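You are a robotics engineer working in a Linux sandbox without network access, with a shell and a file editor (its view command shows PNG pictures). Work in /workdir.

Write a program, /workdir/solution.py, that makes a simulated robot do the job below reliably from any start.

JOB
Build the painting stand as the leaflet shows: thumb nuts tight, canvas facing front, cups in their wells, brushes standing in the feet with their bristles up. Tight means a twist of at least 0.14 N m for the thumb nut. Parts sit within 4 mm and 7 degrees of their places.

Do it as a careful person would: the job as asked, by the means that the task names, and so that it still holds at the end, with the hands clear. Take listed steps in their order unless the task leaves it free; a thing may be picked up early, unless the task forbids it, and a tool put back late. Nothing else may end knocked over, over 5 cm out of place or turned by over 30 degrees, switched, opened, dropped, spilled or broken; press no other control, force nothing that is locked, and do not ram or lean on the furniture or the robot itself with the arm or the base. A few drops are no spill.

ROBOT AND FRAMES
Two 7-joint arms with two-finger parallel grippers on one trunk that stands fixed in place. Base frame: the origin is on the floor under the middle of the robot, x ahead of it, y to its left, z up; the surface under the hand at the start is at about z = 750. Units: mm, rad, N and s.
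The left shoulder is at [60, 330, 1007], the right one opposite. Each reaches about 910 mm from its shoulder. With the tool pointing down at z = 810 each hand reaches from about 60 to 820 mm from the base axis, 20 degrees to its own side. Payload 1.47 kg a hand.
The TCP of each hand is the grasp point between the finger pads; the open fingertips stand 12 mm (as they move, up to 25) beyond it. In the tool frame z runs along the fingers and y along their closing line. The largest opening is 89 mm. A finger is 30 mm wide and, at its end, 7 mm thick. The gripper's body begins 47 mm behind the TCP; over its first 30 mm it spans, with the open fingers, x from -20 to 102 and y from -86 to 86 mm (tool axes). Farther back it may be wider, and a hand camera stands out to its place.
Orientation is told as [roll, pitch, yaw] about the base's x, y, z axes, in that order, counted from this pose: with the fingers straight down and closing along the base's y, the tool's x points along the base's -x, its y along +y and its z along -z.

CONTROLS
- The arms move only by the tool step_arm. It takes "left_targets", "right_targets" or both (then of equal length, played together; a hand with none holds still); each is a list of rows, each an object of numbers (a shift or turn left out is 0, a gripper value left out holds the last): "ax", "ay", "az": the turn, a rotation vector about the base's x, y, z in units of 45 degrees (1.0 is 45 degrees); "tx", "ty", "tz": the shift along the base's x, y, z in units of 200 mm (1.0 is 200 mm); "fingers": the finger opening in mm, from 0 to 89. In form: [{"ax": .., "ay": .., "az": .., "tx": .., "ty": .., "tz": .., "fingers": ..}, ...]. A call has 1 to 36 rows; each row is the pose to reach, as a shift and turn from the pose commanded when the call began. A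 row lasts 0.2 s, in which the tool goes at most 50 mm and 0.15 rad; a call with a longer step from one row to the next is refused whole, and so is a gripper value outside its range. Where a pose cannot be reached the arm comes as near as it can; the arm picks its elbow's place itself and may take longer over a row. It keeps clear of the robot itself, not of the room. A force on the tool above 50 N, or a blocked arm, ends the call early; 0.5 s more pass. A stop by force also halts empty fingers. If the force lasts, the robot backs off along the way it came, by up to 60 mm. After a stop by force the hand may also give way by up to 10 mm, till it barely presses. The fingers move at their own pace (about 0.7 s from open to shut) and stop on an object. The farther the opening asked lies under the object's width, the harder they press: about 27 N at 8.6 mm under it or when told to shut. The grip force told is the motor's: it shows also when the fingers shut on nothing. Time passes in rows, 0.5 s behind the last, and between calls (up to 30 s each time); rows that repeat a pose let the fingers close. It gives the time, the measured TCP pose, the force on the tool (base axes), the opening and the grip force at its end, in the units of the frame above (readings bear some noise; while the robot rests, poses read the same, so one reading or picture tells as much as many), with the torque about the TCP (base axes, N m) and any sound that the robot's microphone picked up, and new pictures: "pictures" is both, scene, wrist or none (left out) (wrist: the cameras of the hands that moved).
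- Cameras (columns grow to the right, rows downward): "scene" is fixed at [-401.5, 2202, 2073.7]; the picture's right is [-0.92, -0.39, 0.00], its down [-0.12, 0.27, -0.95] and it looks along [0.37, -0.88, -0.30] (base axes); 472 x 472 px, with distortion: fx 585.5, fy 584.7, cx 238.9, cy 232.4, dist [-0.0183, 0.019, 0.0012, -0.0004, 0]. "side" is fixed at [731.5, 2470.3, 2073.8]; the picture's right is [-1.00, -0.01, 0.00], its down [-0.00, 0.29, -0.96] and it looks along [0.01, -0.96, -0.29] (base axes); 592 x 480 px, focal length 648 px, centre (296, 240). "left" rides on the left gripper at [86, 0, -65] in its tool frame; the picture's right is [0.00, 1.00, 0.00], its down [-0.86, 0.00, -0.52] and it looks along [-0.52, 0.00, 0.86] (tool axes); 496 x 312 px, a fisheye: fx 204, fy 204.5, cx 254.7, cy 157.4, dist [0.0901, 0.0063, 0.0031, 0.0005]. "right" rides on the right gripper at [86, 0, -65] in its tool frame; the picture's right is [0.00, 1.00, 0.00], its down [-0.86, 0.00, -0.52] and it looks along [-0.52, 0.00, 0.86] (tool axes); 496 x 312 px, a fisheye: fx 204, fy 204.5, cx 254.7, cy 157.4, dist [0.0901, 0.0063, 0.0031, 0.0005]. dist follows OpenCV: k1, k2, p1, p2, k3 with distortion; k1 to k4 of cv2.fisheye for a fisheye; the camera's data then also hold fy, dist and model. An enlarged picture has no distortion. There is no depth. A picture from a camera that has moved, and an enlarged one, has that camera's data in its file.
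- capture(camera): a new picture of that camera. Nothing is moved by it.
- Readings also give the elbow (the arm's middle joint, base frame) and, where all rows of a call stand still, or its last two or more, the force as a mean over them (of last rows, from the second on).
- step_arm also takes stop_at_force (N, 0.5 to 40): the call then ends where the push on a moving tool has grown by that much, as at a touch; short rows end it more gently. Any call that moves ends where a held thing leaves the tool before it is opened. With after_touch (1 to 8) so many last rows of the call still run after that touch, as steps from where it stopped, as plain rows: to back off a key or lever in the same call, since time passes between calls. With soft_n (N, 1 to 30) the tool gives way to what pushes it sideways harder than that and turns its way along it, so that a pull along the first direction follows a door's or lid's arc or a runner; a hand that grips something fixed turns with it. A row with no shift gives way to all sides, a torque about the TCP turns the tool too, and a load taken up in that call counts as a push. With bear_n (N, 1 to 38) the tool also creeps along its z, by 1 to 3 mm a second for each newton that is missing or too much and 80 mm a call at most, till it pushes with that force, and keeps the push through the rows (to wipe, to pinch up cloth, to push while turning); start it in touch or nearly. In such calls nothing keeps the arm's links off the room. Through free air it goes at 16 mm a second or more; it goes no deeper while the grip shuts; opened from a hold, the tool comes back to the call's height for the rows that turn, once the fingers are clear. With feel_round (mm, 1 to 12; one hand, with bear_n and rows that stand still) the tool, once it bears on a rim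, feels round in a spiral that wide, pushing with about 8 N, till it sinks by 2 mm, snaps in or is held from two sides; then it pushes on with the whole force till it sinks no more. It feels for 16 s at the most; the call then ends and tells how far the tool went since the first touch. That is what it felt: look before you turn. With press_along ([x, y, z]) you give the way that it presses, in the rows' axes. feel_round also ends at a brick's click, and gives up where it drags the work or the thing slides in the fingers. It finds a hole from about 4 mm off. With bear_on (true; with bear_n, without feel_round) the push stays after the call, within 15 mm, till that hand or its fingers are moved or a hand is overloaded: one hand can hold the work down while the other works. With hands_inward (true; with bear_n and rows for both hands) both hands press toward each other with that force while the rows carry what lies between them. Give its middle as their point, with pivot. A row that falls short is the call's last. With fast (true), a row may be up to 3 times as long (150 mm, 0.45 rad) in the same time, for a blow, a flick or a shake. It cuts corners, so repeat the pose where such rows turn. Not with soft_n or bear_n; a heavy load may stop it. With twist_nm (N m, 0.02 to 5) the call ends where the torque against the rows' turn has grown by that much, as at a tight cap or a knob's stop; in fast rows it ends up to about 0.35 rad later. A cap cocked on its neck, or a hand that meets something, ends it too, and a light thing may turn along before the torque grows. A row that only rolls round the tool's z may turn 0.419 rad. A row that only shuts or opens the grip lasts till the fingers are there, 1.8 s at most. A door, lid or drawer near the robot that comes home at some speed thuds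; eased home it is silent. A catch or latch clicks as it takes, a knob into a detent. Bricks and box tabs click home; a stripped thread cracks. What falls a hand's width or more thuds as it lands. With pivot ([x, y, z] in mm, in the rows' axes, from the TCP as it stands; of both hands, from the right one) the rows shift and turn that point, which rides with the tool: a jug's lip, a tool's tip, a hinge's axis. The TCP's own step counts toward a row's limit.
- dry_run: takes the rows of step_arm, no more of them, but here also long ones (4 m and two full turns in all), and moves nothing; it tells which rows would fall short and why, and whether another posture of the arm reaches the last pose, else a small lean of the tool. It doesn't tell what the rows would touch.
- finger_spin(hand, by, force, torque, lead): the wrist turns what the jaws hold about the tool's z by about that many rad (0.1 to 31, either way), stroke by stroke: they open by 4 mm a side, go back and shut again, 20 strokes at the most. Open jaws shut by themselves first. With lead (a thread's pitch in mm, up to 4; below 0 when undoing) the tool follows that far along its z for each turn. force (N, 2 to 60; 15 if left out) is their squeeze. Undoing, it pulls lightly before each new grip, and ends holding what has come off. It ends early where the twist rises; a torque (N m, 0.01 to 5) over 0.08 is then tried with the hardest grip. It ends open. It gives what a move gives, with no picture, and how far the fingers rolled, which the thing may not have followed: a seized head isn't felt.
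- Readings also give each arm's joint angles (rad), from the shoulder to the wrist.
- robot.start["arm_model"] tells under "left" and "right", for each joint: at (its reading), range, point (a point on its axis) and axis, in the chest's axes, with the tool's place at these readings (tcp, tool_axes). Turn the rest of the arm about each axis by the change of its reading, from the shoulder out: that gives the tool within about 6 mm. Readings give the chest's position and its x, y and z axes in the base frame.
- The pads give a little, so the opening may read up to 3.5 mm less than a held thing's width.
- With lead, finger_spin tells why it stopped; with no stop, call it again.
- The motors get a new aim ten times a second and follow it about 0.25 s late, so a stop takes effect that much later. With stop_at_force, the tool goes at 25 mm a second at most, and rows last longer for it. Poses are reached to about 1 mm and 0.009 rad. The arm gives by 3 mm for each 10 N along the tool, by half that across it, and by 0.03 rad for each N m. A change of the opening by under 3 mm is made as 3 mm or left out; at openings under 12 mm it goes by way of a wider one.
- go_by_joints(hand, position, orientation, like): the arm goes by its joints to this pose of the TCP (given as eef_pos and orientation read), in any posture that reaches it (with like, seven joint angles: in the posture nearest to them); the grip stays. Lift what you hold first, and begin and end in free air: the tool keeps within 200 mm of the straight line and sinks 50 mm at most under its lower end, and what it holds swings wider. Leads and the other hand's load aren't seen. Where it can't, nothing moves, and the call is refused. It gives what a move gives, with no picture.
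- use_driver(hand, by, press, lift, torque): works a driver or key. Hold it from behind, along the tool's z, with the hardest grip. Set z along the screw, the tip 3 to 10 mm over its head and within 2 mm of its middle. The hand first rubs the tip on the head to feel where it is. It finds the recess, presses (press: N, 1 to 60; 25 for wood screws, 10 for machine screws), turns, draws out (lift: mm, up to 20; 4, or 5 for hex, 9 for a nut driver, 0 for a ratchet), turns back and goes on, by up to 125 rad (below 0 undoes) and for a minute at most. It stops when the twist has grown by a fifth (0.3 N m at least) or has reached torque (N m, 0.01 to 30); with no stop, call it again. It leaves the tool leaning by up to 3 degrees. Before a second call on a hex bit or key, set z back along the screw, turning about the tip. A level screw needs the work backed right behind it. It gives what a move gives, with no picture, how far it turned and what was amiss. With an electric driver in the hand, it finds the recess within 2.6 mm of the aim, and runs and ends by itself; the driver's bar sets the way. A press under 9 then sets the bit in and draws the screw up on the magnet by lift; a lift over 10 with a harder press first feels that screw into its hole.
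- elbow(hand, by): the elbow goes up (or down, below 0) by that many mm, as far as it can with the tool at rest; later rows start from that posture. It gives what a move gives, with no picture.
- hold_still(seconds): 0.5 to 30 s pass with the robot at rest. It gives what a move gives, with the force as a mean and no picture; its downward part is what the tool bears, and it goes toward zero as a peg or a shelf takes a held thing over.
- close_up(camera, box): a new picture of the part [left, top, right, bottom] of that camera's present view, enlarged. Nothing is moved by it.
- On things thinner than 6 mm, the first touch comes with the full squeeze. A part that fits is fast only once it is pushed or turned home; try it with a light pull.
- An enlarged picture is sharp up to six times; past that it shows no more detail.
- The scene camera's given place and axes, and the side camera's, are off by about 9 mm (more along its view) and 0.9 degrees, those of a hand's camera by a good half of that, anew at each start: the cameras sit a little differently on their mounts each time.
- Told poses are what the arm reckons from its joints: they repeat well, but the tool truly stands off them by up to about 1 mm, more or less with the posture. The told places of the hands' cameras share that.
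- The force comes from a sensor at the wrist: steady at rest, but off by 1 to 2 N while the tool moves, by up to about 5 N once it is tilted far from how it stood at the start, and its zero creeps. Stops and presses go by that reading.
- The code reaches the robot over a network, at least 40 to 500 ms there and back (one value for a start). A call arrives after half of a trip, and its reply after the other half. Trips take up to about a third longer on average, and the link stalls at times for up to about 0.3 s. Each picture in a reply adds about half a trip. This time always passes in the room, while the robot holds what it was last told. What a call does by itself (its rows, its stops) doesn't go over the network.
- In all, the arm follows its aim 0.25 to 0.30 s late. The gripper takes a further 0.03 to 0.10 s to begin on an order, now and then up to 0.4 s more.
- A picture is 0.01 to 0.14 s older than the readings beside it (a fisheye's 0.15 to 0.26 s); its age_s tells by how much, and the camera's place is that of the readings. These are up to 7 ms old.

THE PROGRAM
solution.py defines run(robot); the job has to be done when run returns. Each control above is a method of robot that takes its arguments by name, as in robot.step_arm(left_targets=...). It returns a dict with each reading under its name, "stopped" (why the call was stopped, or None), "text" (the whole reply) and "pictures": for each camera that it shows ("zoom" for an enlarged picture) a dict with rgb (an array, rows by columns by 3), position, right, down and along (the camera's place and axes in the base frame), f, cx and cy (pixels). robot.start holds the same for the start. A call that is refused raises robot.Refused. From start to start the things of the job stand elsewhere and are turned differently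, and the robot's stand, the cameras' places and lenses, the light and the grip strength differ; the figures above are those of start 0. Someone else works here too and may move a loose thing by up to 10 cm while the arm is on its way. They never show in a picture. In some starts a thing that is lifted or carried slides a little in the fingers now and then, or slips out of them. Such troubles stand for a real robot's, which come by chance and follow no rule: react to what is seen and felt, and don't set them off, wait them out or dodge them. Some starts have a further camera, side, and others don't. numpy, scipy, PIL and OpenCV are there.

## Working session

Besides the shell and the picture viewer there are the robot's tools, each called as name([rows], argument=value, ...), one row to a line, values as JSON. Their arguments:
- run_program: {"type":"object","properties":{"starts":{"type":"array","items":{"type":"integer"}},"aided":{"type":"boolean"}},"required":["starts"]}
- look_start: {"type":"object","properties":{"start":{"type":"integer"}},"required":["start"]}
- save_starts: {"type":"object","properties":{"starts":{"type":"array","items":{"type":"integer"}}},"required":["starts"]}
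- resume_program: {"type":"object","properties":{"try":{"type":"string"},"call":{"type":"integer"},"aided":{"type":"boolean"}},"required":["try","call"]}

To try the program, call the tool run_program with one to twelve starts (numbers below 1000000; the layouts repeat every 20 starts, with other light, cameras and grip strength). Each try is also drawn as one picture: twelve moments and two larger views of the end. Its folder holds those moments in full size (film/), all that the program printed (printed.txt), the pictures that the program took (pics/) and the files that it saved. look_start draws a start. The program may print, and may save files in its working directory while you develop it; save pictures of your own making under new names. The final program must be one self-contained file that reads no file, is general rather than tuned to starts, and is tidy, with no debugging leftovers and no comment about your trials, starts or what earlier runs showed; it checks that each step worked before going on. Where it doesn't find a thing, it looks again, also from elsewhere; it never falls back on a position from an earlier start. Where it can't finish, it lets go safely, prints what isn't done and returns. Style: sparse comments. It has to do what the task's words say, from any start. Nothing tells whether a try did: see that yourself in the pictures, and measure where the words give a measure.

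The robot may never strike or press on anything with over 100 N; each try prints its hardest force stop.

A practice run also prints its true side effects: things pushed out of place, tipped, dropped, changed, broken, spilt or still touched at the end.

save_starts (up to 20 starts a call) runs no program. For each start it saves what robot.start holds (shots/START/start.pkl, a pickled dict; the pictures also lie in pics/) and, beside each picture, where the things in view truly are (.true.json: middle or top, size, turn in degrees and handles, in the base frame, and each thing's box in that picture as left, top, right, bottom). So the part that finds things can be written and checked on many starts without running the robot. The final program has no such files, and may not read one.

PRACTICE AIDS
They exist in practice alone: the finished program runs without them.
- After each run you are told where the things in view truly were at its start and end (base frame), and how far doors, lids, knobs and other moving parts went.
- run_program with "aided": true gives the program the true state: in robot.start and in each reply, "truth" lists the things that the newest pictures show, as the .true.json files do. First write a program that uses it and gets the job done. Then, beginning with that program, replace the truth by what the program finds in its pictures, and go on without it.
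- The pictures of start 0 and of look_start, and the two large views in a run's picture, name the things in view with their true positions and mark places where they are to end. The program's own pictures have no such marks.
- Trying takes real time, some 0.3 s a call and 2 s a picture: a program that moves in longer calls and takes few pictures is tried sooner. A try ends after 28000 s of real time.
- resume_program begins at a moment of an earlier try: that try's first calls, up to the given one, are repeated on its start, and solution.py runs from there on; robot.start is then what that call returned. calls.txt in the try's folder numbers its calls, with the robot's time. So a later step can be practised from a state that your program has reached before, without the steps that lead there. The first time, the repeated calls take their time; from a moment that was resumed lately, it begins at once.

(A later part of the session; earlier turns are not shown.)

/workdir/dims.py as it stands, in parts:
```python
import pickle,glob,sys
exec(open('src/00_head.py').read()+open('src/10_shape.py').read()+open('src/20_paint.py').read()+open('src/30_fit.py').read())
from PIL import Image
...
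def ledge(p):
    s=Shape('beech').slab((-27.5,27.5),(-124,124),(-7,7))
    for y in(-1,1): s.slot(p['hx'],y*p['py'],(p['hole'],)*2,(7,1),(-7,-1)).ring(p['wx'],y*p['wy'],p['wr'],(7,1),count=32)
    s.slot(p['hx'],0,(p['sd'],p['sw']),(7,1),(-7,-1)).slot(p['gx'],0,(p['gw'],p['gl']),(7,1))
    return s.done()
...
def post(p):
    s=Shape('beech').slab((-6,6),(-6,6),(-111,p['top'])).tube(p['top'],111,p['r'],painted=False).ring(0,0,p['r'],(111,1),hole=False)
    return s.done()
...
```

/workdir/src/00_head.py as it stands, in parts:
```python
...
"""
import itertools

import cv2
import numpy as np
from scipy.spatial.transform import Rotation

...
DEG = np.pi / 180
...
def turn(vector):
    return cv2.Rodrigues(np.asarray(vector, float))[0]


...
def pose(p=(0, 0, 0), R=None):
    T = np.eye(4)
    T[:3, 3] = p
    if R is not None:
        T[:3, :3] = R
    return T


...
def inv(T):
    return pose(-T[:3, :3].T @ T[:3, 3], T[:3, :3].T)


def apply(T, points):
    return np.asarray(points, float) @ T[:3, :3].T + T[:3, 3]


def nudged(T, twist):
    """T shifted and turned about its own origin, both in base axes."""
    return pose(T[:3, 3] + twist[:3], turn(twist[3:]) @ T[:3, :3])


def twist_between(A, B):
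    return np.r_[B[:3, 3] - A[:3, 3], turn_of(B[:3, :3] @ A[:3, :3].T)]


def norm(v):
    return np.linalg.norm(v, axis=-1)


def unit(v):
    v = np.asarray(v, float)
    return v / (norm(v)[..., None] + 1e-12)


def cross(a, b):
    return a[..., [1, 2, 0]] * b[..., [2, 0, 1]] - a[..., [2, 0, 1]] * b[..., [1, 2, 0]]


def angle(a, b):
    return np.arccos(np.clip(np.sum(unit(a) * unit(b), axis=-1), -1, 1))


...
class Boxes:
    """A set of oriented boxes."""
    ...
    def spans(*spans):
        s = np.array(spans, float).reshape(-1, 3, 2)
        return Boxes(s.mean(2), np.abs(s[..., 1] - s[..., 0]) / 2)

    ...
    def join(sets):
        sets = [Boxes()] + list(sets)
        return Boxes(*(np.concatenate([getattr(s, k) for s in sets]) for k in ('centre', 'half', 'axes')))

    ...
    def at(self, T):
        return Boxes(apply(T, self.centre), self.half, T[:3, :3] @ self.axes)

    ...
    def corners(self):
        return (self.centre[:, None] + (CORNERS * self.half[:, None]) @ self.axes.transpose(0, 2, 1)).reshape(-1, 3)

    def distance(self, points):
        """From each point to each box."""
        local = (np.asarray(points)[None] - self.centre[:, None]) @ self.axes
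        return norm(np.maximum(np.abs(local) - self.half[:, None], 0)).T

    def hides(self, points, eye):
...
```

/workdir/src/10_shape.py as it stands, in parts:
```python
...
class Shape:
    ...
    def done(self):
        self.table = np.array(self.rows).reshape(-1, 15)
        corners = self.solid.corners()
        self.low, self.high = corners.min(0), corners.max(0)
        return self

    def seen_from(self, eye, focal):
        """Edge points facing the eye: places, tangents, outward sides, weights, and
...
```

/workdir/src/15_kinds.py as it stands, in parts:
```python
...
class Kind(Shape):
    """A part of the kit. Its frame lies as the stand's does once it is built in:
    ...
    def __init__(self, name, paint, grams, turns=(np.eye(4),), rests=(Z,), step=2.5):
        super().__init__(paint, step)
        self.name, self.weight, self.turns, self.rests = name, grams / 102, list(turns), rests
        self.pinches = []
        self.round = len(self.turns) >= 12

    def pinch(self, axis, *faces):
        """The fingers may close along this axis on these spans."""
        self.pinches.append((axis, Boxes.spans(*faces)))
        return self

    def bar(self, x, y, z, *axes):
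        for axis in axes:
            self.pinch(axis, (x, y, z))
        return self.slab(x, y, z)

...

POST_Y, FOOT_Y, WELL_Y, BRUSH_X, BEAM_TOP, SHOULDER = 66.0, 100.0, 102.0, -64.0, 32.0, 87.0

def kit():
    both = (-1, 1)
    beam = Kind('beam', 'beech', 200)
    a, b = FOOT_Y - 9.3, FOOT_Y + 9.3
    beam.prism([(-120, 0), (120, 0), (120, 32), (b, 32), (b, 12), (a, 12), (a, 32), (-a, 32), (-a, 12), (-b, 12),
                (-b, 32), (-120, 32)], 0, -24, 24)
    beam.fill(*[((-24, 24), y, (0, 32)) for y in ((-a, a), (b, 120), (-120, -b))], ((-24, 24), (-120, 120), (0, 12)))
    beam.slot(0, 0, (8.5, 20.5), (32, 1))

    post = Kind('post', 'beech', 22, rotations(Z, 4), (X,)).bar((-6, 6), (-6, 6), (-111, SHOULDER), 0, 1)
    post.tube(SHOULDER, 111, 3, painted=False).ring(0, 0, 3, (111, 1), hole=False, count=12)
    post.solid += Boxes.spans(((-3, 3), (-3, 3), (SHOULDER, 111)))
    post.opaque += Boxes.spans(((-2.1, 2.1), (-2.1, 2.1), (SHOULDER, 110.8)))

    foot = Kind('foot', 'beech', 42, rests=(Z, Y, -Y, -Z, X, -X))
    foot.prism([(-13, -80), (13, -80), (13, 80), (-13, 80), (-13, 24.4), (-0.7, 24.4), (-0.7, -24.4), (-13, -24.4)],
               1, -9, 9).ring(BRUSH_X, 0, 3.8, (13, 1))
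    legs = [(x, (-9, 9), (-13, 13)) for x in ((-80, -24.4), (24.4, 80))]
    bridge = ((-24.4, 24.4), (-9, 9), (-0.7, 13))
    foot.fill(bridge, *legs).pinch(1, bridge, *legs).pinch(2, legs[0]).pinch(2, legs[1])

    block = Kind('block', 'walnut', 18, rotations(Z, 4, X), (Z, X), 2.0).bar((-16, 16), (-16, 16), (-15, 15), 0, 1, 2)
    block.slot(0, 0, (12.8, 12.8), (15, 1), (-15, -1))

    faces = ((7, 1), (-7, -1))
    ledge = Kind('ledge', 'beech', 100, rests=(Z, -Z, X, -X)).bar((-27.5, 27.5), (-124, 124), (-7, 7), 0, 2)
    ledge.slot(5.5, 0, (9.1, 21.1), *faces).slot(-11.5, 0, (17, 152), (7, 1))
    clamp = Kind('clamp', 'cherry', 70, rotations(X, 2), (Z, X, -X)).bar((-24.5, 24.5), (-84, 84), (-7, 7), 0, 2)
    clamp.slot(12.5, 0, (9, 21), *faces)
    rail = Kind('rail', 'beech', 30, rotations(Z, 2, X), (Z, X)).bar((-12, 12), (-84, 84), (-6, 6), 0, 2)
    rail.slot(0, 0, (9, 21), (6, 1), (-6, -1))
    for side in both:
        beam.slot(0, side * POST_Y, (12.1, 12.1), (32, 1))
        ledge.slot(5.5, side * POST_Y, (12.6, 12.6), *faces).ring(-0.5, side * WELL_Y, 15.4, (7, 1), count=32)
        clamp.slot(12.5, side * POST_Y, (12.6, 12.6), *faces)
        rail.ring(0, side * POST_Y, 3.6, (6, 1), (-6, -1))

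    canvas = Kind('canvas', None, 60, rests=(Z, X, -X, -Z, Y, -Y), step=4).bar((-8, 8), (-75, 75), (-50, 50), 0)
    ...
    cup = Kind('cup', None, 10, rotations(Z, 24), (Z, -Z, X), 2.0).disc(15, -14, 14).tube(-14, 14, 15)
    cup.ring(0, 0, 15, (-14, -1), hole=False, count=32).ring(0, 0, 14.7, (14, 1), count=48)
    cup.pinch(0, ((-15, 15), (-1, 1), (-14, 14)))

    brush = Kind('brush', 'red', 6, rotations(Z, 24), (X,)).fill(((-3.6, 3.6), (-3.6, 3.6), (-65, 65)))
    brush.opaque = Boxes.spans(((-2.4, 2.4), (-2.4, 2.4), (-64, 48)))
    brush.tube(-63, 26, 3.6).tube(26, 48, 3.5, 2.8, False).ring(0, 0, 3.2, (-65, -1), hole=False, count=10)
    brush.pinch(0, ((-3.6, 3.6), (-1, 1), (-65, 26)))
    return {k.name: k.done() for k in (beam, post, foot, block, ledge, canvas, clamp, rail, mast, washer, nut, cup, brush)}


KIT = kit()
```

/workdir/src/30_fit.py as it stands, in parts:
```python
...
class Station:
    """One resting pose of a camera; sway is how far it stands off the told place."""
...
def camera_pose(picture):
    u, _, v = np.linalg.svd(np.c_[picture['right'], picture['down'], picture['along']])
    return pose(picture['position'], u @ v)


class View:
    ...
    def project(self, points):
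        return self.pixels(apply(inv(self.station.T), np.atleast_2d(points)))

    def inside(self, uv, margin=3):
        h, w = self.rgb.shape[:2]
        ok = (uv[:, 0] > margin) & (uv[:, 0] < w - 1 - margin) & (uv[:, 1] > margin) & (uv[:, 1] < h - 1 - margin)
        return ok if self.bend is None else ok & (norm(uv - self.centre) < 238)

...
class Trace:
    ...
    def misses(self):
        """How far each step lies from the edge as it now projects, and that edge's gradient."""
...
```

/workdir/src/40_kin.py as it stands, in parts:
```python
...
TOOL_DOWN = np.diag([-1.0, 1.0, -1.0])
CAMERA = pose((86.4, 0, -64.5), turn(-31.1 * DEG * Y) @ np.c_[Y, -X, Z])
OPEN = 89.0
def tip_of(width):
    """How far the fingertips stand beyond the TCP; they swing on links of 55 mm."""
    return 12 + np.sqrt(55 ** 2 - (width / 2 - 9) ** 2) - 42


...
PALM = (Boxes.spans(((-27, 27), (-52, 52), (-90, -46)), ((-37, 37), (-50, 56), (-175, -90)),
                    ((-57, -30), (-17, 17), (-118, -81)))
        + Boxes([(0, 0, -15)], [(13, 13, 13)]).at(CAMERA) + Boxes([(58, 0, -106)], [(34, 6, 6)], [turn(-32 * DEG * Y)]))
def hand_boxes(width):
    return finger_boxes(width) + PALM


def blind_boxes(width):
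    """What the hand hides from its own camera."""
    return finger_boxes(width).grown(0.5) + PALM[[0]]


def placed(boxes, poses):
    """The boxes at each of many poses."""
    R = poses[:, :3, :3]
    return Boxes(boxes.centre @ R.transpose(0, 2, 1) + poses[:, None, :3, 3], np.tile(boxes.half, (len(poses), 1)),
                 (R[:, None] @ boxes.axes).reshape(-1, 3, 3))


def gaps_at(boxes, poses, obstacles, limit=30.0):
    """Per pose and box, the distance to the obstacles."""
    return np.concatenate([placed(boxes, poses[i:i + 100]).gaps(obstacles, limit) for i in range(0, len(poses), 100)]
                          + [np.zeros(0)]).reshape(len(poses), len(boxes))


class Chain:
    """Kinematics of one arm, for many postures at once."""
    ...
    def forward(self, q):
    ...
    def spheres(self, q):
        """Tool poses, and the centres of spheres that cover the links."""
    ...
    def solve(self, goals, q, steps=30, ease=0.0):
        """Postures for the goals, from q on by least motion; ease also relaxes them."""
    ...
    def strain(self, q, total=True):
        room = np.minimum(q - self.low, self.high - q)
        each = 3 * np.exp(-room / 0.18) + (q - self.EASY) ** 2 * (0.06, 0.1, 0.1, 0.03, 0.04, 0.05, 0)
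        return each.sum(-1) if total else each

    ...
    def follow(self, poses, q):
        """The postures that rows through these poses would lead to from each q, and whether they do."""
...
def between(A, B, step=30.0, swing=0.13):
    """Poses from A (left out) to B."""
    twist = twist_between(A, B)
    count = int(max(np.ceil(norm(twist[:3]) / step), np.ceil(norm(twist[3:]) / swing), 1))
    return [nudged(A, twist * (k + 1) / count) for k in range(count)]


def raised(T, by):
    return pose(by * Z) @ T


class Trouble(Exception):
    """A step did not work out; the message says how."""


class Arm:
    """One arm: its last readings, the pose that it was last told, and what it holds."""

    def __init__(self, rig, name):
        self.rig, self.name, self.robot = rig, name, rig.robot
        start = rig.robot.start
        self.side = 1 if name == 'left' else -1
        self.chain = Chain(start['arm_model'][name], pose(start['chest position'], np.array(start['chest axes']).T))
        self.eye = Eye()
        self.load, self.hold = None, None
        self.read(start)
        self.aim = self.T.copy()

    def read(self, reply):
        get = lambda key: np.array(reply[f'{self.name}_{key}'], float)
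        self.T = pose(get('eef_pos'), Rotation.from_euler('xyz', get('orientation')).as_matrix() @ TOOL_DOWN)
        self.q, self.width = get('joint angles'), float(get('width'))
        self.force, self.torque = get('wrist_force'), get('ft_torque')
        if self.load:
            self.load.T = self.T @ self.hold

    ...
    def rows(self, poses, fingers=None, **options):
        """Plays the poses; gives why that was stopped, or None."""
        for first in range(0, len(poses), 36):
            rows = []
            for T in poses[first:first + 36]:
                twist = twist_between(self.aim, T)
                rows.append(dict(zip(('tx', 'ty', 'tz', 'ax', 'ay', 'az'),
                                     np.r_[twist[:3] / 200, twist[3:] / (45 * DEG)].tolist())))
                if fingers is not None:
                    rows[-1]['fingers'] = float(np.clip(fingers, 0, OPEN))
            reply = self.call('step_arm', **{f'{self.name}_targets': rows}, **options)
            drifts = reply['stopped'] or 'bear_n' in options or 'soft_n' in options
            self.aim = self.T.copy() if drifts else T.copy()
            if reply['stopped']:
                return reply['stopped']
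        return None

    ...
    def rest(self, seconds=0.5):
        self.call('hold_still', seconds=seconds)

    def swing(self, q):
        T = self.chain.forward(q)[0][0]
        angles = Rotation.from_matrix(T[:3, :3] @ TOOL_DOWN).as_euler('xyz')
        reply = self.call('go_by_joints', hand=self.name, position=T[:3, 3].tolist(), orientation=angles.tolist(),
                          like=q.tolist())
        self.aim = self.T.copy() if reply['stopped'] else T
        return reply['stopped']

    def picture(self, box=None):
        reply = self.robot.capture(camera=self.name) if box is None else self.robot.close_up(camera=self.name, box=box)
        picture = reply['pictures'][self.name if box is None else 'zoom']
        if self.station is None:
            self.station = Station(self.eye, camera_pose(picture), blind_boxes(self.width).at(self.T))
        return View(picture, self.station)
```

View /workdir/v/a.png

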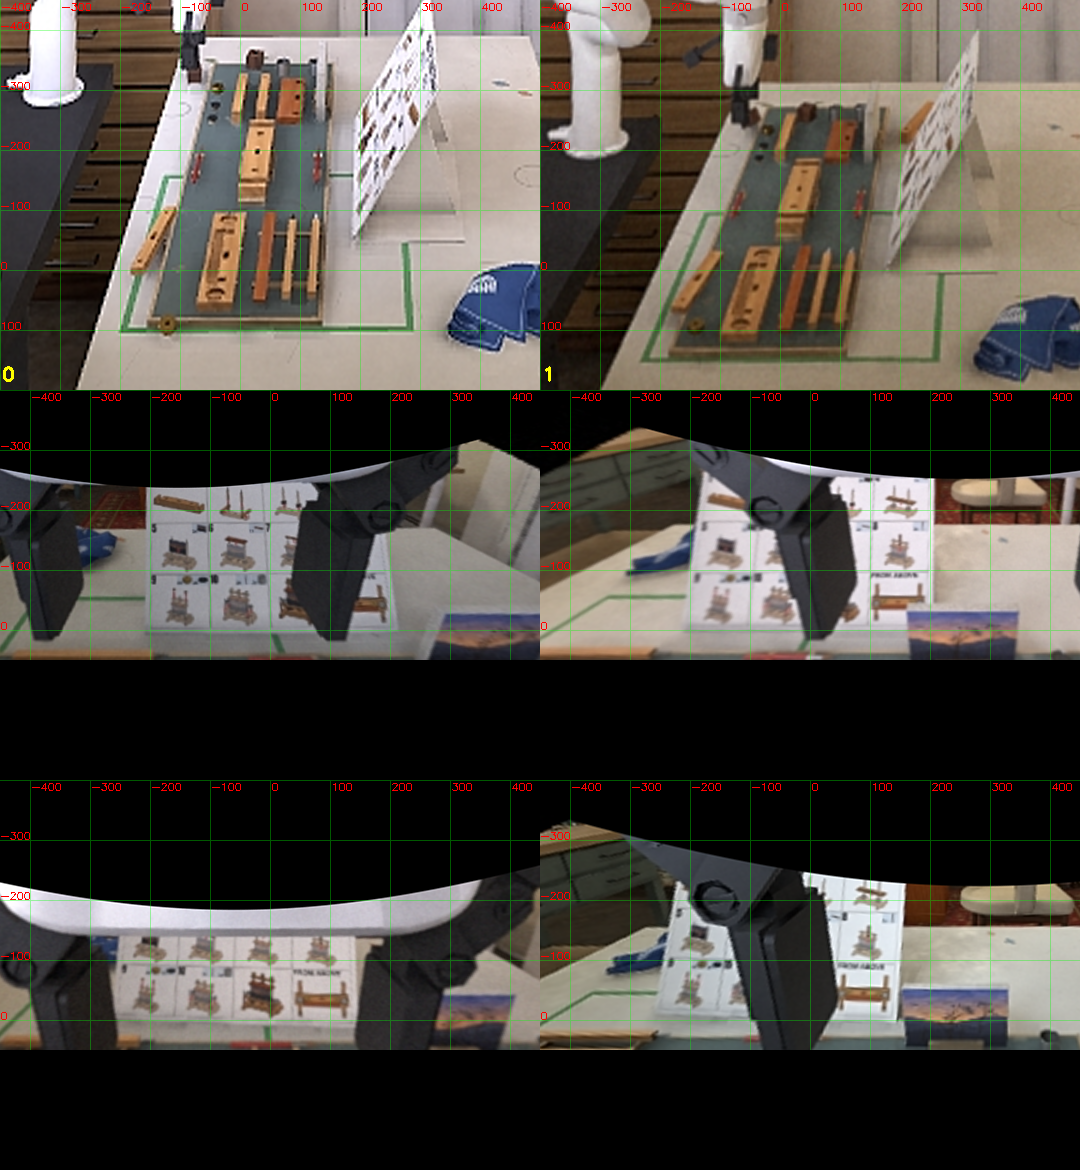

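```bash
cd /workdir
python3 - <<'E'
import re
s=open('src/40_kin.py').read()
a=s.index('class Trouble')
open('src/40_kin.py','w').write(s[:a].rstrip()+'\n')
E
cat > src/45_arm.py <<'E'


class Trouble(Exception):
    """A step did not work out; the message says how."""


class Arm:
    """One arm: its last readings, the pose that it was last told, and what it holds."""

    def __init__(self, rig, name, start):
        self.rig, self.name = rig, name
        self.side = 1 if name == 'left' else -1
        self.chain = Chain(start['arm_model'][name], pose(start['chest position'], np.array(start['chest axes']).T))
        self.eye, self.lens = Eye(), start['pictures'][name]
        self.load = self.hold = self.station = None
        self.read(start)
        self.aim = self.T.copy()

    def read(self, reply):
        def get(key):
            return np.array(reply[f'{self.name}_{key}'], float)
        self.T = pose(get('eef_pos'), Rotation.from_euler('xyz', get('orientation')).as_matrix() @ TOOL_DOWN)
        self.q, self.width = get('joint angles'), float(get('width'))
        self.force, self.torque = get('wrist_force'), get('ft_torque')
        if self.load:
            self.load.T = self.T @ self.hold

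    @property
    def other(self):
        return self.rig.arms[1 - self.rig.arms.index(self)]

    @property
    def boxes(self):
        return hand_boxes(self.width) + (self.load.kind.solid.at(self.hold) if self.load else Boxes())

    def ask(self, control, **arguments):
        robot = self.rig.robot
        try:
            return getattr(robot, control)(**arguments)
        except robot.Refused as refusal:
            raise Trouble(f'{control} was refused: {refusal}') from None

    def call(self, control, **arguments):
        reply = self.ask(control, **arguments)
        for arm in self.rig.arms:
            arm.read(reply)
        self.station = None
        return reply

    def rows(self, poses, fingers=None, **options):
        """Plays the poses; gives why that was stopped, or None."""
        for first in range(0, len(poses), 36):
            rows = []
            for T in poses[first:first + 36]:
                twist = twist_between(self.aim, T)
                rows.append(dict(zip(('tx', 'ty', 'tz', 'ax', 'ay', 'az'),
                                     np.r_[twist[:3] / 200, twist[3:] / (45 * DEG)].tolist())))
                if fingers is not None:
                    rows[-1]['fingers'] = float(np.clip(fingers, 0, OPEN))
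            reply = self.call('step_arm', **{f'{self.name}_targets': rows}, **options)
            drifts = reply['stopped'] or 'bear_n' in options or 'soft_n' in options
            self.aim = self.T.copy() if drifts else T.copy()
            if reply['stopped']:
                return reply['stopped']
        return None

    def move(self, T, step=30.0, **options):
        return self.rows(between(self.aim, T, step), **options)

    def shift(self, T, **options):
        """A fine move to T that also makes up for part of the arm's present miss."""
        return self.move(nudged(T, 0.5 * twist_between(self.T, self.aim)), **options)

    def grip(self, opening):
        self.rows([self.aim], fingers=opening)

    def rest(self, seconds=0.5):
        self.call('hold_still', seconds=seconds)

    def swing(self, q):
        T = self.chain.forward(q)[0][0]
        angles = Rotation.from_matrix(T[:3, :3] @ TOOL_DOWN).as_euler('xyz')
        reply = self.call('go_by_joints', hand=self.name, position=T[:3, 3].tolist(), orientation=angles.tolist(),
                          like=q.tolist())
        self.aim = self.T.copy() if reply['stopped'] else T
        return reply['stopped']

    def picture(self, points=None):
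        """The whole view, or a close-up of what it shows of the points."""
        if points is None:
            picture = self.ask('capture', camera=self.name)['pictures'][self.name]
        else:
            whole = View(self.lens, Station(self.eye, self.T @ CAMERA, Boxes()))
            uv = whole.project(points)
            uv = uv[whole.inside(uv, -20)]
            if not len(uv):
                return None
            size = np.array(whole.rgb.shape[1::-1])
            half = np.clip(np.ptp(uv, axis=0).max() / 2 + 4, size[0] / 12, size[1] / 2)
            middle = np.clip((uv.min(0) + uv.max(0)) / 2, half, size - half)
            box = np.r_[middle - half, middle + half].round().astype(int).tolist()
            picture = self.ask('close_up', camera=self.name, box=box)['pictures']['zoom']
        if self.station is None:
            self.station = Station(self.eye, camera_pose(picture), blind_boxes(self.width).at(self.T))
        return View(picture, self.station)
E
cat > src/50_plan.py <<'E'


# ---------------------------------------------------------------- planning

class Part:
    def __init__(self, kind, T):
        self.kind, self.T, self.built = kind, T, False

    @property
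    def boxes(self):
        return self.kind.solid.at(self.T)

    @property
    def place(self):
        return self.T[:3, 3]


class Room:
    """All that one arm has to keep clear of. The other arm counts at the given postures."""

    def __init__(self, arm, without=(), postures=None):
        self.arm, other = arm, arm.other
        self.things = Boxes.join([arm.rig.fixed] + [p.boxes for p in arm.rig.parts
                                                    if p not in without and p is not arm.load])
        self.boxes, self.balls, self.radii = self.things, np.zeros((0, 3)), np.zeros(0)
        postures = [other.q] if postures is None else postures
        if len(postures):
            poses, balls = other.chain.spheres(np.array(postures))
            self.boxes += placed(other.boxes, poses)
            self.balls, self.radii = balls.reshape(-1, 3), np.tile(Chain.RADII, len(poses))

    def links(self, q):
        """How far the links stay from it all, per posture."""
        balls = self.arm.chain.spheres(q)[1][:, 4:]
        radii = Chain.RADII[4:]
        gap = (self.boxes.distance(balls.reshape(-1, 3)).min(1).reshape(len(balls), -1) - radii).min(1)
        mutual = norm(balls[:, :, None] - self.balls) - radii[:, None] - self.radii
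        return np.minimum(gap, mutual.min((1, 2), initial=99) - 10)

    def gaps(self, q, body):
        """How far the links, and the boxes that ride on the tool, stay from it all and from the arm itself."""
        poses, balls = self.arm.chain.spheres(q)
        local = (balls[:, :11] - poses[:, None, :3, 3]) @ poses[:, :3, :3]
        own = body.distance(local.reshape(-1, 3)).min(1).reshape(len(q), -1) - Chain.RADII[:11] + 10
        gap = np.minimum(np.minimum(self.links(q) - 5, own.min(1)), gaps_at(body, poses, self.boxes).min(1))
        if len(self.balls):
            local = (self.balls - poses[:, None, :3, 3]) @ poses[:, :3, :3]
            theirs = body.distance(local.reshape(-1, 3)).min(1).reshape(len(q), -1) - self.radii - 8
            gap = np.minimum(gap, theirs.min(1))
        return gap


def route(arm, goal, room):
    """Postures that lead to the goal by straight moves of the joints, or None."""
    chain, body = arm.chain, arm.boxes
    ends = np.array([arm.q, goal])
    ends_at = chain.forward(ends)[0]
    end_gaps = room.gaps(ends, body)
    reach = norm(body.corners()).max()
    low = np.minimum(ends_at[:, :2, 3].min(0) - 30, arm.rig.middle[:2] - (150, 450))
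    high = np.maximum(ends_at[:, :2, 3].max(0) + 30, arm.rig.middle[:2] + (150, 450))

    def clear(q):
        poses = chain.forward(q)[0]
        off = norm(poses[:, None, :3, 3] - ends_at[:, :3, 3])
        need = np.minimum((np.minimum(end_gaps - 1, 0.7 * end_gaps) + 0.15 * off).min(1), 20)
        over_table = ((poses[:, :2, 3] > low) & (poses[:, :2, 3] < high)).all(1)
        return (room.gaps(q, body) > need) & (over_table | (arm.load is None))

    def passable(a, b):
        poses, balls = chain.spheres(np.linspace(a, b, 7))
        length = max(norm(np.diff(balls, axis=0)).sum(0).max(), norm(np.diff(poses[:, :3, 3], axis=0)).sum()
                     + reach * sum(norm(twist_between(A, B)[3:]) for A, B in zip(poses, poses[1:])))
        q = np.linspace(a, b, int(length / 14) + 3)[1:-1]
        return all(clear(part).all() for part in (q[2::5], q) if len(part))

    nodes, known = ends, {}
    random = np.random.default_rng(0)
    for scatter in (0, 0.15, 0.35, 0.7, None):
        cost = np.abs((nodes[:, None] - nodes) * (1, 1, 1, 1, 0.7, 0.7, 0.5)).max(2) + 0.25 * norm(nodes[:, None] - nodes) + 0.6
        for _ in range(60):
            for (i, j), good in known.items():
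                if not good:
                    cost[i, j] = cost[j, i] = 0
            before = dijkstra(cost, indices=1, return_predecessors=True)[1]
            if before[0] < 0:
                break
            path = [0]
            while path[-1] != 1:
                path.append(before[path[-1]])
            for edge in zip(path, path[1:]):
                if edge not in known:
                    known[edge] = passable(*nodes[list(edge)])
                if not known[edge]:
                    break
            else:
                return nodes[path[1:]]
        if scatter is None:
            return None
        q = np.repeat(np.linspace(arm.q, goal, 5), 8, 0)
        q = np.clip(q + scatter * random.normal(size=q.shape), chain.low + 0.15, chain.high - 0.15)
        poses = chain.forward(q)[0]
        poses[:, :3, 3] += np.tile([(0, 0, 40), (0, 0, 90), (0, 0, 160), (-30, 0, 240), (-70, 0, 40), (-90, 0, 140),
                                    (-30, 110 * arm.side, 60), (-60, 200 * arm.side, 150)], (5, 1))
        q = np.clip(chain.solve(poses, q, 8)[0], chain.low + 0.1, chain.high - 0.1)
        nodes = np.r_[nodes, q[clear(q)]]


def travel(arm, goal):
    path = route(arm, goal, Room(arm))
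    if path is None:
        raise Trouble(f'the {arm.name} arm finds no free way')
    for q in path:
        pieces = int(np.abs((q - arm.q) * (1, 1, 1, 1, 0.7, 0.7, 0.35)).max() / 1.0) + 1
        for stop in np.linspace(arm.q, q, pieces + 1)[1:]:
            if arm.swing(stop):
                raise Trouble(f'the {arm.name} arm was stopped on its way')


def reachable(arm, poses, room, near):
    """For each pose the postures that keep the links clear, with their costs."""
    q, cost = arm.chain.postures(poses, near)
    found = np.isfinite(cost)
    if found.any():
        gap = room.links(q[found])
        cost[found] += np.where(gap > 12, np.maximum(40 - gap, 0) / 30, np.inf)
    return q, cost


def strides(q, near):
    return np.abs(q - near) @ (0.25, 0.25, 0.2, 0.2, 0.15, 0.15, 0.06)


def sphere_of_eyes(elevations, distances, step=22.5):
    return np.array([d * np.array([np.cos(e) * np.cos(a), np.cos(e) * np.sin(a), np.sin(e)])
                     for d in distances for e in np.array(elevations) * DEG for a in np.arange(0, 360, step) * DEG])


def vantages(arm, spot, eyes, costs, room, sights=None):
    """Postures, best first, that put the camera at one of the eyes and show the spot."""
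    order = np.argsort(costs)[:70]
    poses, total = [], []
    for k in order[np.isfinite(costs[order])]:
        along = unit(spot - eyes[k])
        right = unit(cross(Z, along))
        for roll in (0, 35, -35, 80, -80, 180):
            for dip in (0, -22):
                camera = np.c_[right, cross(along, right), along] @ turn(roll * DEG * Z) @ turn(dip * DEG * X)
                poses.append(pose(eyes[k], camera) @ inv(CAMERA))
                total.append(costs[k] + 0.002 * abs(roll) + 0.005 * abs(dip))
    if not poses:
        return
    poses, total = np.array(poses), np.array(total)
    total += 0.6 * angle(poses[:, :3, 2], -Z) ** 2
    body = hand_boxes(OPEN)
    found = []
    for batch in np.array_split(np.argsort(total), len(total) // 40 + 1):
        batch = batch[gaps_at(body, poses[batch], room.boxes).min(1) > 18]
        if sights is not None:
            batch = [k for k in batch if blind_boxes(OPEN).at(poses[k]).hides(sights, apply(poses[k], CAMERA[:3, 3])).mean() < 0.3]
        if len(batch):
            q, cost = reachable(arm, poses[batch], room, arm.q)
            cost += strides(q, arm.q)
            best = cost.argmin(1)
            q, cost = q[np.arange(len(q)), best], 0.5 * cost.min(1) + total[batch]
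            found += [(c, p) for c, p, gap in zip(cost, q, room.gaps(q, body)) if np.isfinite(c) and gap > 12]
        if len(found) >= 16:
            yield from (p for _, p in sorted(found, key=lambda f: f[0]))
            found = []
    yield from (p for _, p in sorted(found, key=lambda f: f[0]))


def in_sight(part, spots, radius, eyes, blind):
    """Per eye, how much of the part's edges near the spots is in view."""
    amounts = []
    for eye in eyes:
        P, _, out, weight, kind = part.kind.seen_from(apply(inv(part.T), eye), 600)
        P = apply(part.T, P + 0.3 * out)
        near = norm(P[:, None] - spots).min(1) < radius
        amounts.append((weight * np.where(kind == 1, 0.3, 1))[near][~blind.hides(P[near], eye)].sum())
    return np.array(amounts)


def grid_on(faces, axis, spacing, most):
    """Points in the middle plane of a pinch."""
    points = []
    for centre, half in zip(faces.centre, faces.half):
        counts = [1 if k == axis else int(min(2 * h / spacing, most)) // 2 * 2 + 1 for k, h in enumerate(half)]
        points += [centre + half * p for p in itertools.product(*[(2 * np.arange(n) + 1) / n - 1 for n in counts])]
    return np.array(points)


@functools.cache
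def grasps_of(kind):
    """Tool poses in the part's frame, with widths, middles of the touch, and costs."""
    found = []
    for axis, faces in kind.pinches:
        across, u, v = np.roll(np.eye(3), -axis, 0)
        width = 2 * faces.half[0, axis]
        patch, sites = grid_on(faces, axis, 1.5, 70), grid_on(faces, axis, 10, 24)
        patch = patch[::len(patch) // 1200 * 2 + 1]
        if len(sites) > 45:
            sites = grid_on(faces, axis, 18, 8)
        for t in np.arange(0, 360, 7.5 if len(sites) < 10 else 15) * DEG:
            along = np.cos(t) * u + np.sin(t) * v
            tips = (sites[:, None] + np.array([-6, -3, 0, 3, 6, 10, 14])[:, None] * along).reshape(-1, 3)
            depth, aside = (tips @ along)[:, None] - patch @ along, (tips @ cross(across, along))[:, None] - patch @ cross(across, along)
            touch = (depth > 0) & (depth < 30) & (np.abs(aside) < 15)
            count = touch.sum(1) + 1e-9
            middle = touch @ patch / count[:, None]
            lever = np.sqrt(np.maximum(touch @ norm(patch) ** 2 / count - norm(middle) ** 2, 0.01))
            bite, lopsided = (touch * depth).sum(1) / count, np.abs((touch * aside).sum(1)) / count
            cost = (4 + 1.3 * kind.weight * norm(middle)) / lever + 3 / (bite + 0.01) + (lopsided / 11) ** 2
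            for k in np.nonzero((count > 2) & (bite > 1.3))[0]:
                found += [(pose(tips[k] - tip_of(width) * along, np.c_[cross(s * across, along), s * across, along]),
                           width, middle[k], cost[k]) for s in (1, -1)]
    poses, widths, middles, costs = (np.array(c) for c in zip(*found))
    free = gaps_at(PALM, poses, kind.solid, 8).min(1) > 5
    free &= costs < costs[free].min() + 3
    return poses[free], widths[free], middles[free], costs[free]


def opening_for(width):
    return width + 10


def hand_costs(poses, widths, boxes):
    """What it costs to have the open hand this close to the boxes; endless where it would touch."""
    costs = np.zeros(len(poses))
    for width in np.unique(widths):
        which = np.nonzero(widths == width)[0]
        body = hand_boxes(opening_for(width))
        for some, least, fine in ((slice(0, 2), 1.2, 4.0), (slice(2, 4), 1.5, 5.0), (slice(4, None), 4.0, 14.0)):
            which = which[np.isfinite(costs[which])]
            gap = gaps_at(body[some], poses[which], boxes, fine).min(1, initial=fine)
            costs[which] += np.where(gap > least, ((fine - gap) / (fine - least)) ** 2, np.inf)
    return costs


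class Plan:
    """How one arm takes a part and brings it to a goal that it nears from above by the stroke."""

    def __init__(self, arm, part, start, grasp, width, goal, stroke):
        self.arm, self.part, self.start, self.grasp = arm, part, start, grasp
        self.width, self.goal, self.stroke = width, goal, stroke
        self.pick = self.put = self.ways = None


def way_out(T, width, boxes):
    """A shift that takes the open hand clear from T, or None."""
    back = -T[:3, 2]
    body = hand_boxes(opening_for(width))
    shifts = [45 * unit(w) for w in (back, back + Z, Z, back * (1, 1, 0) + 0.3 * Z, back * (1, 1, 0) + 1e-3 * Z)]
    gaps = gaps_at(body, np.array([pose(s * shift) @ T for shift in shifts for s in (0.2, 0.45, 0.7, 1)]), boxes, 10)
    gaps = gaps.min(1).reshape(len(shifts), -1)
    good = np.nonzero((gaps.min(1) > 1.0) & (gaps[:, -1] > 5))[0]
    return shifts[good[np.argmax(gaps[good, -1] - 0.3 * good)]] if len(good) else None


def plans(rig, part, goals, stroke, building):
    """Plans, best first, to bring the part to one of the goals."""
    kind = part.kind
    grasps, widths, middles, base = grasps_of(kind)
    turns = np.array(kind.turns)
    rooms = [Room(arm, [part], []) for arm in rig.arms]
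    things = rooms[0].things + kind.props.at(part.T)
    ends = [part.T @ turns, (np.array(goals)[:, None] @ turns).reshape(-1, 4, 4)]
    costs = []
    for frames in ends:
        tilt = np.arccos(np.clip(-frames[:, 2, :3] @ grasps[:, :3, 2].T, -1, 1))
        roll = np.abs(frames[:, 2, :3] @ grasps[:, :3, 1].T)
        costs.append(np.where((tilt < 91 * DEG) & (roll < 0.75), 0.7 * tilt ** 2 + 4 * roll ** 2, np.inf))
    if building:
        costs[1] += kind.fancy(turns[:, None] @ grasps, middles @ turns[:, :3, :3].transpose(0, 2, 1))
    tilt_bound = base + costs[0].min(0) + costs[1].min(0)
    for frames, cost, lifts in zip(ends, costs, ((0,), np.linspace(0, stroke, int(stroke / 45) + 2))):
        for lift in lifts:
            hopeful = base + costs[0].min(0) + costs[1].min(0) < min(tilt_bound.min() + 7, 99)
            i, g = np.nonzero(np.isfinite(cost) & hopeful)
            near = things[things.distance(frames[:, :3, 3]).min(0) < 330]
            cost[i, g] += hand_costs(raised(frames[i] @ grasps[g], lift), widths[g], near) * (0.3 if lift else 1)
            cost[:, ~hopeful] = np.inf
    bound = base + costs[0].min(0) + costs[1].min(0)
    options = []
    for arm, room in zip(rig.arms, rooms):
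        if arm.load not in (None, part):
            continue
        totals = []
        for frames, cost in zip(ends, costs):
            i, g = np.nonzero(np.isfinite(cost + bound))
            total = np.full(cost.shape, np.inf)
            if len(i):
                order = np.argsort(cost[i, g] + bound[g])
                i, g = i[order], g[order]
                poses = frames[i] @ grasps[g]
                keys = np.c_[poses[:, :3, 1:3].reshape(-1, 6) / 0.3, poses[:, :3, 3] / 90].round()
                _, first, group = np.unique(keys, axis=0, return_index=True, return_inverse=True)
                ease = np.full(len(first), np.inf)
                tried = np.argsort(first)[:110]
                ease[tried] = reachable(arm, poses[first[tried]], room, arm.q)[1].min(1)
                total[i, g] = cost[i, g] + 0.6 * ease[group.ravel()]
            totals.append(total)
        for _ in range(3):
            i, j = totals[0].argmin(0), totals[1].argmin(0)
            total = base + totals[0].min(0) + totals[1].min(0)
            options += [(total[g], room, g, i[g], j[g]) for g in np.argsort(total)[:60] if np.isfinite(total[g])]
            totals[1][j, np.arange(len(j))] = np.inf
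    for cost, room, g, i, j in sorted(options, key=lambda o: o[0])[:120]:
        S = turns[j % len(turns)]
        plan = Plan(room.arm, part, ends[0][i] @ inv(S), S @ grasps[g], widths[g], goals[j // len(turns)], stroke)
        if complete(plan, room, things):
            dev.log('plan', kind.name, room.arm.name, 'cost %.2f base %.2f' % (cost, base[g]), 'touch', middles[g] @ S[:3, :3].T, 'w', widths[g], 'pick z', (plan.start @ plan.grasp)[:3, 2], 'put z', (plan.goal @ plan.grasp)[:3, 2], 'x', (plan.goal @ plan.grasp)[:3, 0], 'q', plan.pick, plan.put)
            yield plan


def posture_for(room, poses, near):
    """The best posture at the first pose from which rows can follow all the others."""
    arm = room.arm
    q, cost = reachable(arm, poses[0][None], room, near)
    q, cost = q[np.isfinite(cost)], cost[np.isfinite(cost)]
    if not len(q):
        return None
    path, good = arm.chain.follow([T for A, B in zip(poses, poses[1:]) for T in between(A, B)], q)
    good &= room.links(path.reshape(-1, 7)).reshape(len(q), -1).min(1) > 8
    cost = cost + strides(q, near) + 0.5 * arm.chain.strain(path).max(1)
    return q[np.where(good, cost, np.inf).argmin()] if good.any() else None


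def complete(plan, room, things):
    """Fills in the ways and postures of a plan; tells whether all of them exist."""
    pick, put = plan.start @ plan.grasp, plan.goal @ plan.grasp
    solid = plan.part.kind.solid
    plan.ways = way_out(pick, plan.width, things + solid.at(plan.start)), way_out(put, plan.width, things + solid.at(plan.goal))
    if plan.ways[0] is None or plan.ways[1] is None:
        return False
    sweep = np.array(between(put, raised(put, plan.stroke + HOVER), 15) + between(pick, raised(pick, LIFT), 15))
    if not np.isfinite(hand_costs(sweep, np.full(len(sweep), plan.width), things)).all():
        return False
    plan.pick = posture_for(room, [pose(plan.ways[0]) @ pick, pick, raised(pick, LIFT)], plan.arm.q)
    if plan.pick is not None:
        plan.put = posture_for(room, [raised(put, plan.stroke + HOVER), put, pose(plan.ways[1]) @ put], plan.pick)
    return plan.put is not None


LIFT, HOVER = 40.0, 20.0
E
python3 - <<'E'
s=open('src/00_head.py').read()
s=s.replace("import itertools\n","import functools\nimport itertools\n").replace("from scipy.spatial","from scipy.sparse.csgraph import dijkstra\nfrom scipy.spatial")
open('src/00_head.py','w').write(s)
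s=open('src/15_kinds.py').read()
s=s.replace("""        self.pinches = []
        self.round = len(self.turns) >= 12
""","""        self.pinches, self.props = [], Boxes()
        self.round = len(self.turns) >= 12
        self.handle, self.upright = np.zeros(3), 0.0

    def fancy(self, grasps, middles):
        \"\"\"What speaks against these grasps for building it in.\"\"\"
        coaxial = (1 + grasps[..., 2, 2]) * 50 + norm(grasps[..., :2, 3])
        return norm(middles - self.handle) / 35 + self.upright * coaxial
""")
s=s.replace(".bar((-6, 6), (-6, 6), (-111, SHOULDER), 0, 1)",".bar((-6, 6), (-6, 6), (-111, SHOULDER), 0)")
s=s.replace(".bar((-16, 16), (-16, 16), (-15, 15), 0, 1, 2)",".bar((-16, 16), (-16, 16), (-15, 15), 0, 2)")
s=s.replace("""    ledge = Kind('ledge', 'beech', 100, rests=(Z, -Z, X, -X)).bar((-27.5, 27.5), (-124, 124), (-7, 7), 0, 2)
""","""    ledge = Kind('ledge', 'beech', 100, rests=(Z, -Z, X, -X)).bar((-27.5, 27.5), (-124, 124), (-7, 7), 0, 2)
    ledge.pinch(0, ((-27.5, -20), (-50, 50), (GROOVE + 1, 7)))
    ledge.solid = Boxes.spans(((-27.5, 27.5), (-124, 124), (-7, GROOVE)), ((-27.5, -20), (-76, 76), (-7, 7)),
                              ((-3, 27.5), (-76, 76), (-7, 7)), *[((-27.5, 27.5), (s * 76, s * 124), (-7, 7)) for s in both])
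""")
s=s.replace("BEAM_TOP, SHOULDER = 66.0, 100.0, 102.0, -64.0, 32.0, 87.0","BEAM_TOP, SHOULDER, GROOVE = 66.0, 100.0, 102.0, -64.0, 32.0, 87.0, -1.0")
s=s.replace("    return {k.name: k.done()","    post.handle, brush.handle, nut.upright = -45 * Z, -15 * Z, 10.0\n    return {k.name: k.done()")
open('src/15_kinds.py','w').write(s)
E
cat > build.py <<'E'
"""python3 build.py [final | extra.py]"""
import sys,glob,re
arg=sys.argv[1] if len(sys.argv)>1 else ''
s=''.join(open(f).read() for f in sorted(glob.glob('/workdir/src/*.py')))
if arg=='final':
    s=''.join(l for l in s.splitlines(True) if not re.match(r'\s*dev\.',l))
else:
    s+='\n\n'+open('/workdir/dev.py').read()+('\n\n'+open(arg).read() if arg else '')
open(sys.argv[2] if len(sys.argv)>2 else '/workdir/solution.py','w').write(s)
E
cat > dev.py <<'E'
import pickle, time, os
from PIL import Image
np.set_printoptions(precision=2, suppress=True, linewidth=200)
class Dev:
    def __init__(s):
        s.calls = 0; s.clock = 0; s.n = 0; s.t0 = time.time(); s.file = 'log.txt'; s.text = ''
    def log(s, *a):
        t = ' '.join(('%.2f' % x if isinstance(x, float) else str(x)) for x in a)
        t = '[%d %.0fs c%.0f] %s' % (s.calls, s.clock, time.process_time(), t)
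        if s.file is None: print(t)
        else: open(s.file, 'a').write(t + '\n')
    def wrap(s, robot):
        class R:
            start, Refused = robot.start, robot.Refused
            def __getattr__(r, name):
                def f(**k):
                    s.calls += 1
                    try: reply = getattr(robot, name)(**k)
                    except robot.Refused as e:
                        s.log('REFUSED', name, e); raise
                    s.clock = reply.get('clock', s.clock); s.text = reply.get('text', '')
                    opts = {a: b for a, b in k.items() if not a.endswith('targets') and a not in ('like',)}
                    if s.file: open('texts.txt', 'a').write('#%d %s %s\n%s\n' % (s.calls, name, opts, s.text if name not in ('capture', 'close_up') else ''))
                    return reply
                return f
        return R()
    def draw(s, name, traces, views, cols=4):
        ims = []
        for v in views:
            im = np.ascontiguousarray(v.rgb).copy()
            for t in traces:
                if t.view is v:
                    m = t.misses()[0]; ok = ((np.abs(m) < np.maximum(1.3, .25 * t.scale)[:, None]) * t.merit).max(1) > 0.15
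                    for (x, y), o in zip(v.project(apply(t.body.T, t.P)), ok):
                        cv2.circle(im, (int(x * 16), int(y * 16)), 16, (0, 255, 0) if o else (255, 0, 255), -1, cv2.LINE_AA, 4)
            ims.append(im[::-1, ::-1])
        if not ims: return
        cols = min(cols, len(ims)); h = max(i.shape[0] for i in ims)
        M = np.zeros((-(-len(ims) // cols) * h, cols * 496, 3), np.uint8)
        for k, i in enumerate(ims): M[k // cols * h:k // cols * h + i.shape[0], k % cols * 496:k % cols * 496 + i.shape[1]] = i
        Image.fromarray(M).save('d%04d_%s.jpg' % (s.calls, name), quality=88)
    def keep(s, name, thing):
        class P(pickle.Pickler):
            def persistent_id(p, o):
                if isinstance(o, Kind): return ('kind', o.name)
                if type(o).__name__ == 'R': return ('robot', '')
                if isinstance(o, type) and globals().get(o.__name__) is o: return ('class', o.__name__)
        P(open('k%04d_%s.pkl' % (s.calls, name), 'wb')).dump(thing)
    def load(s, path, robot=None):
        class U(pickle.Unpickler):
            def persistent_load(u, p): return KIT[p[1]] if p[0] == 'kind' else globals()[p[1]] if p[0] == 'class' else robot
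        return U(open(path, 'rb')).load()
dev = Dev()
E
```

```text
(no output)
```

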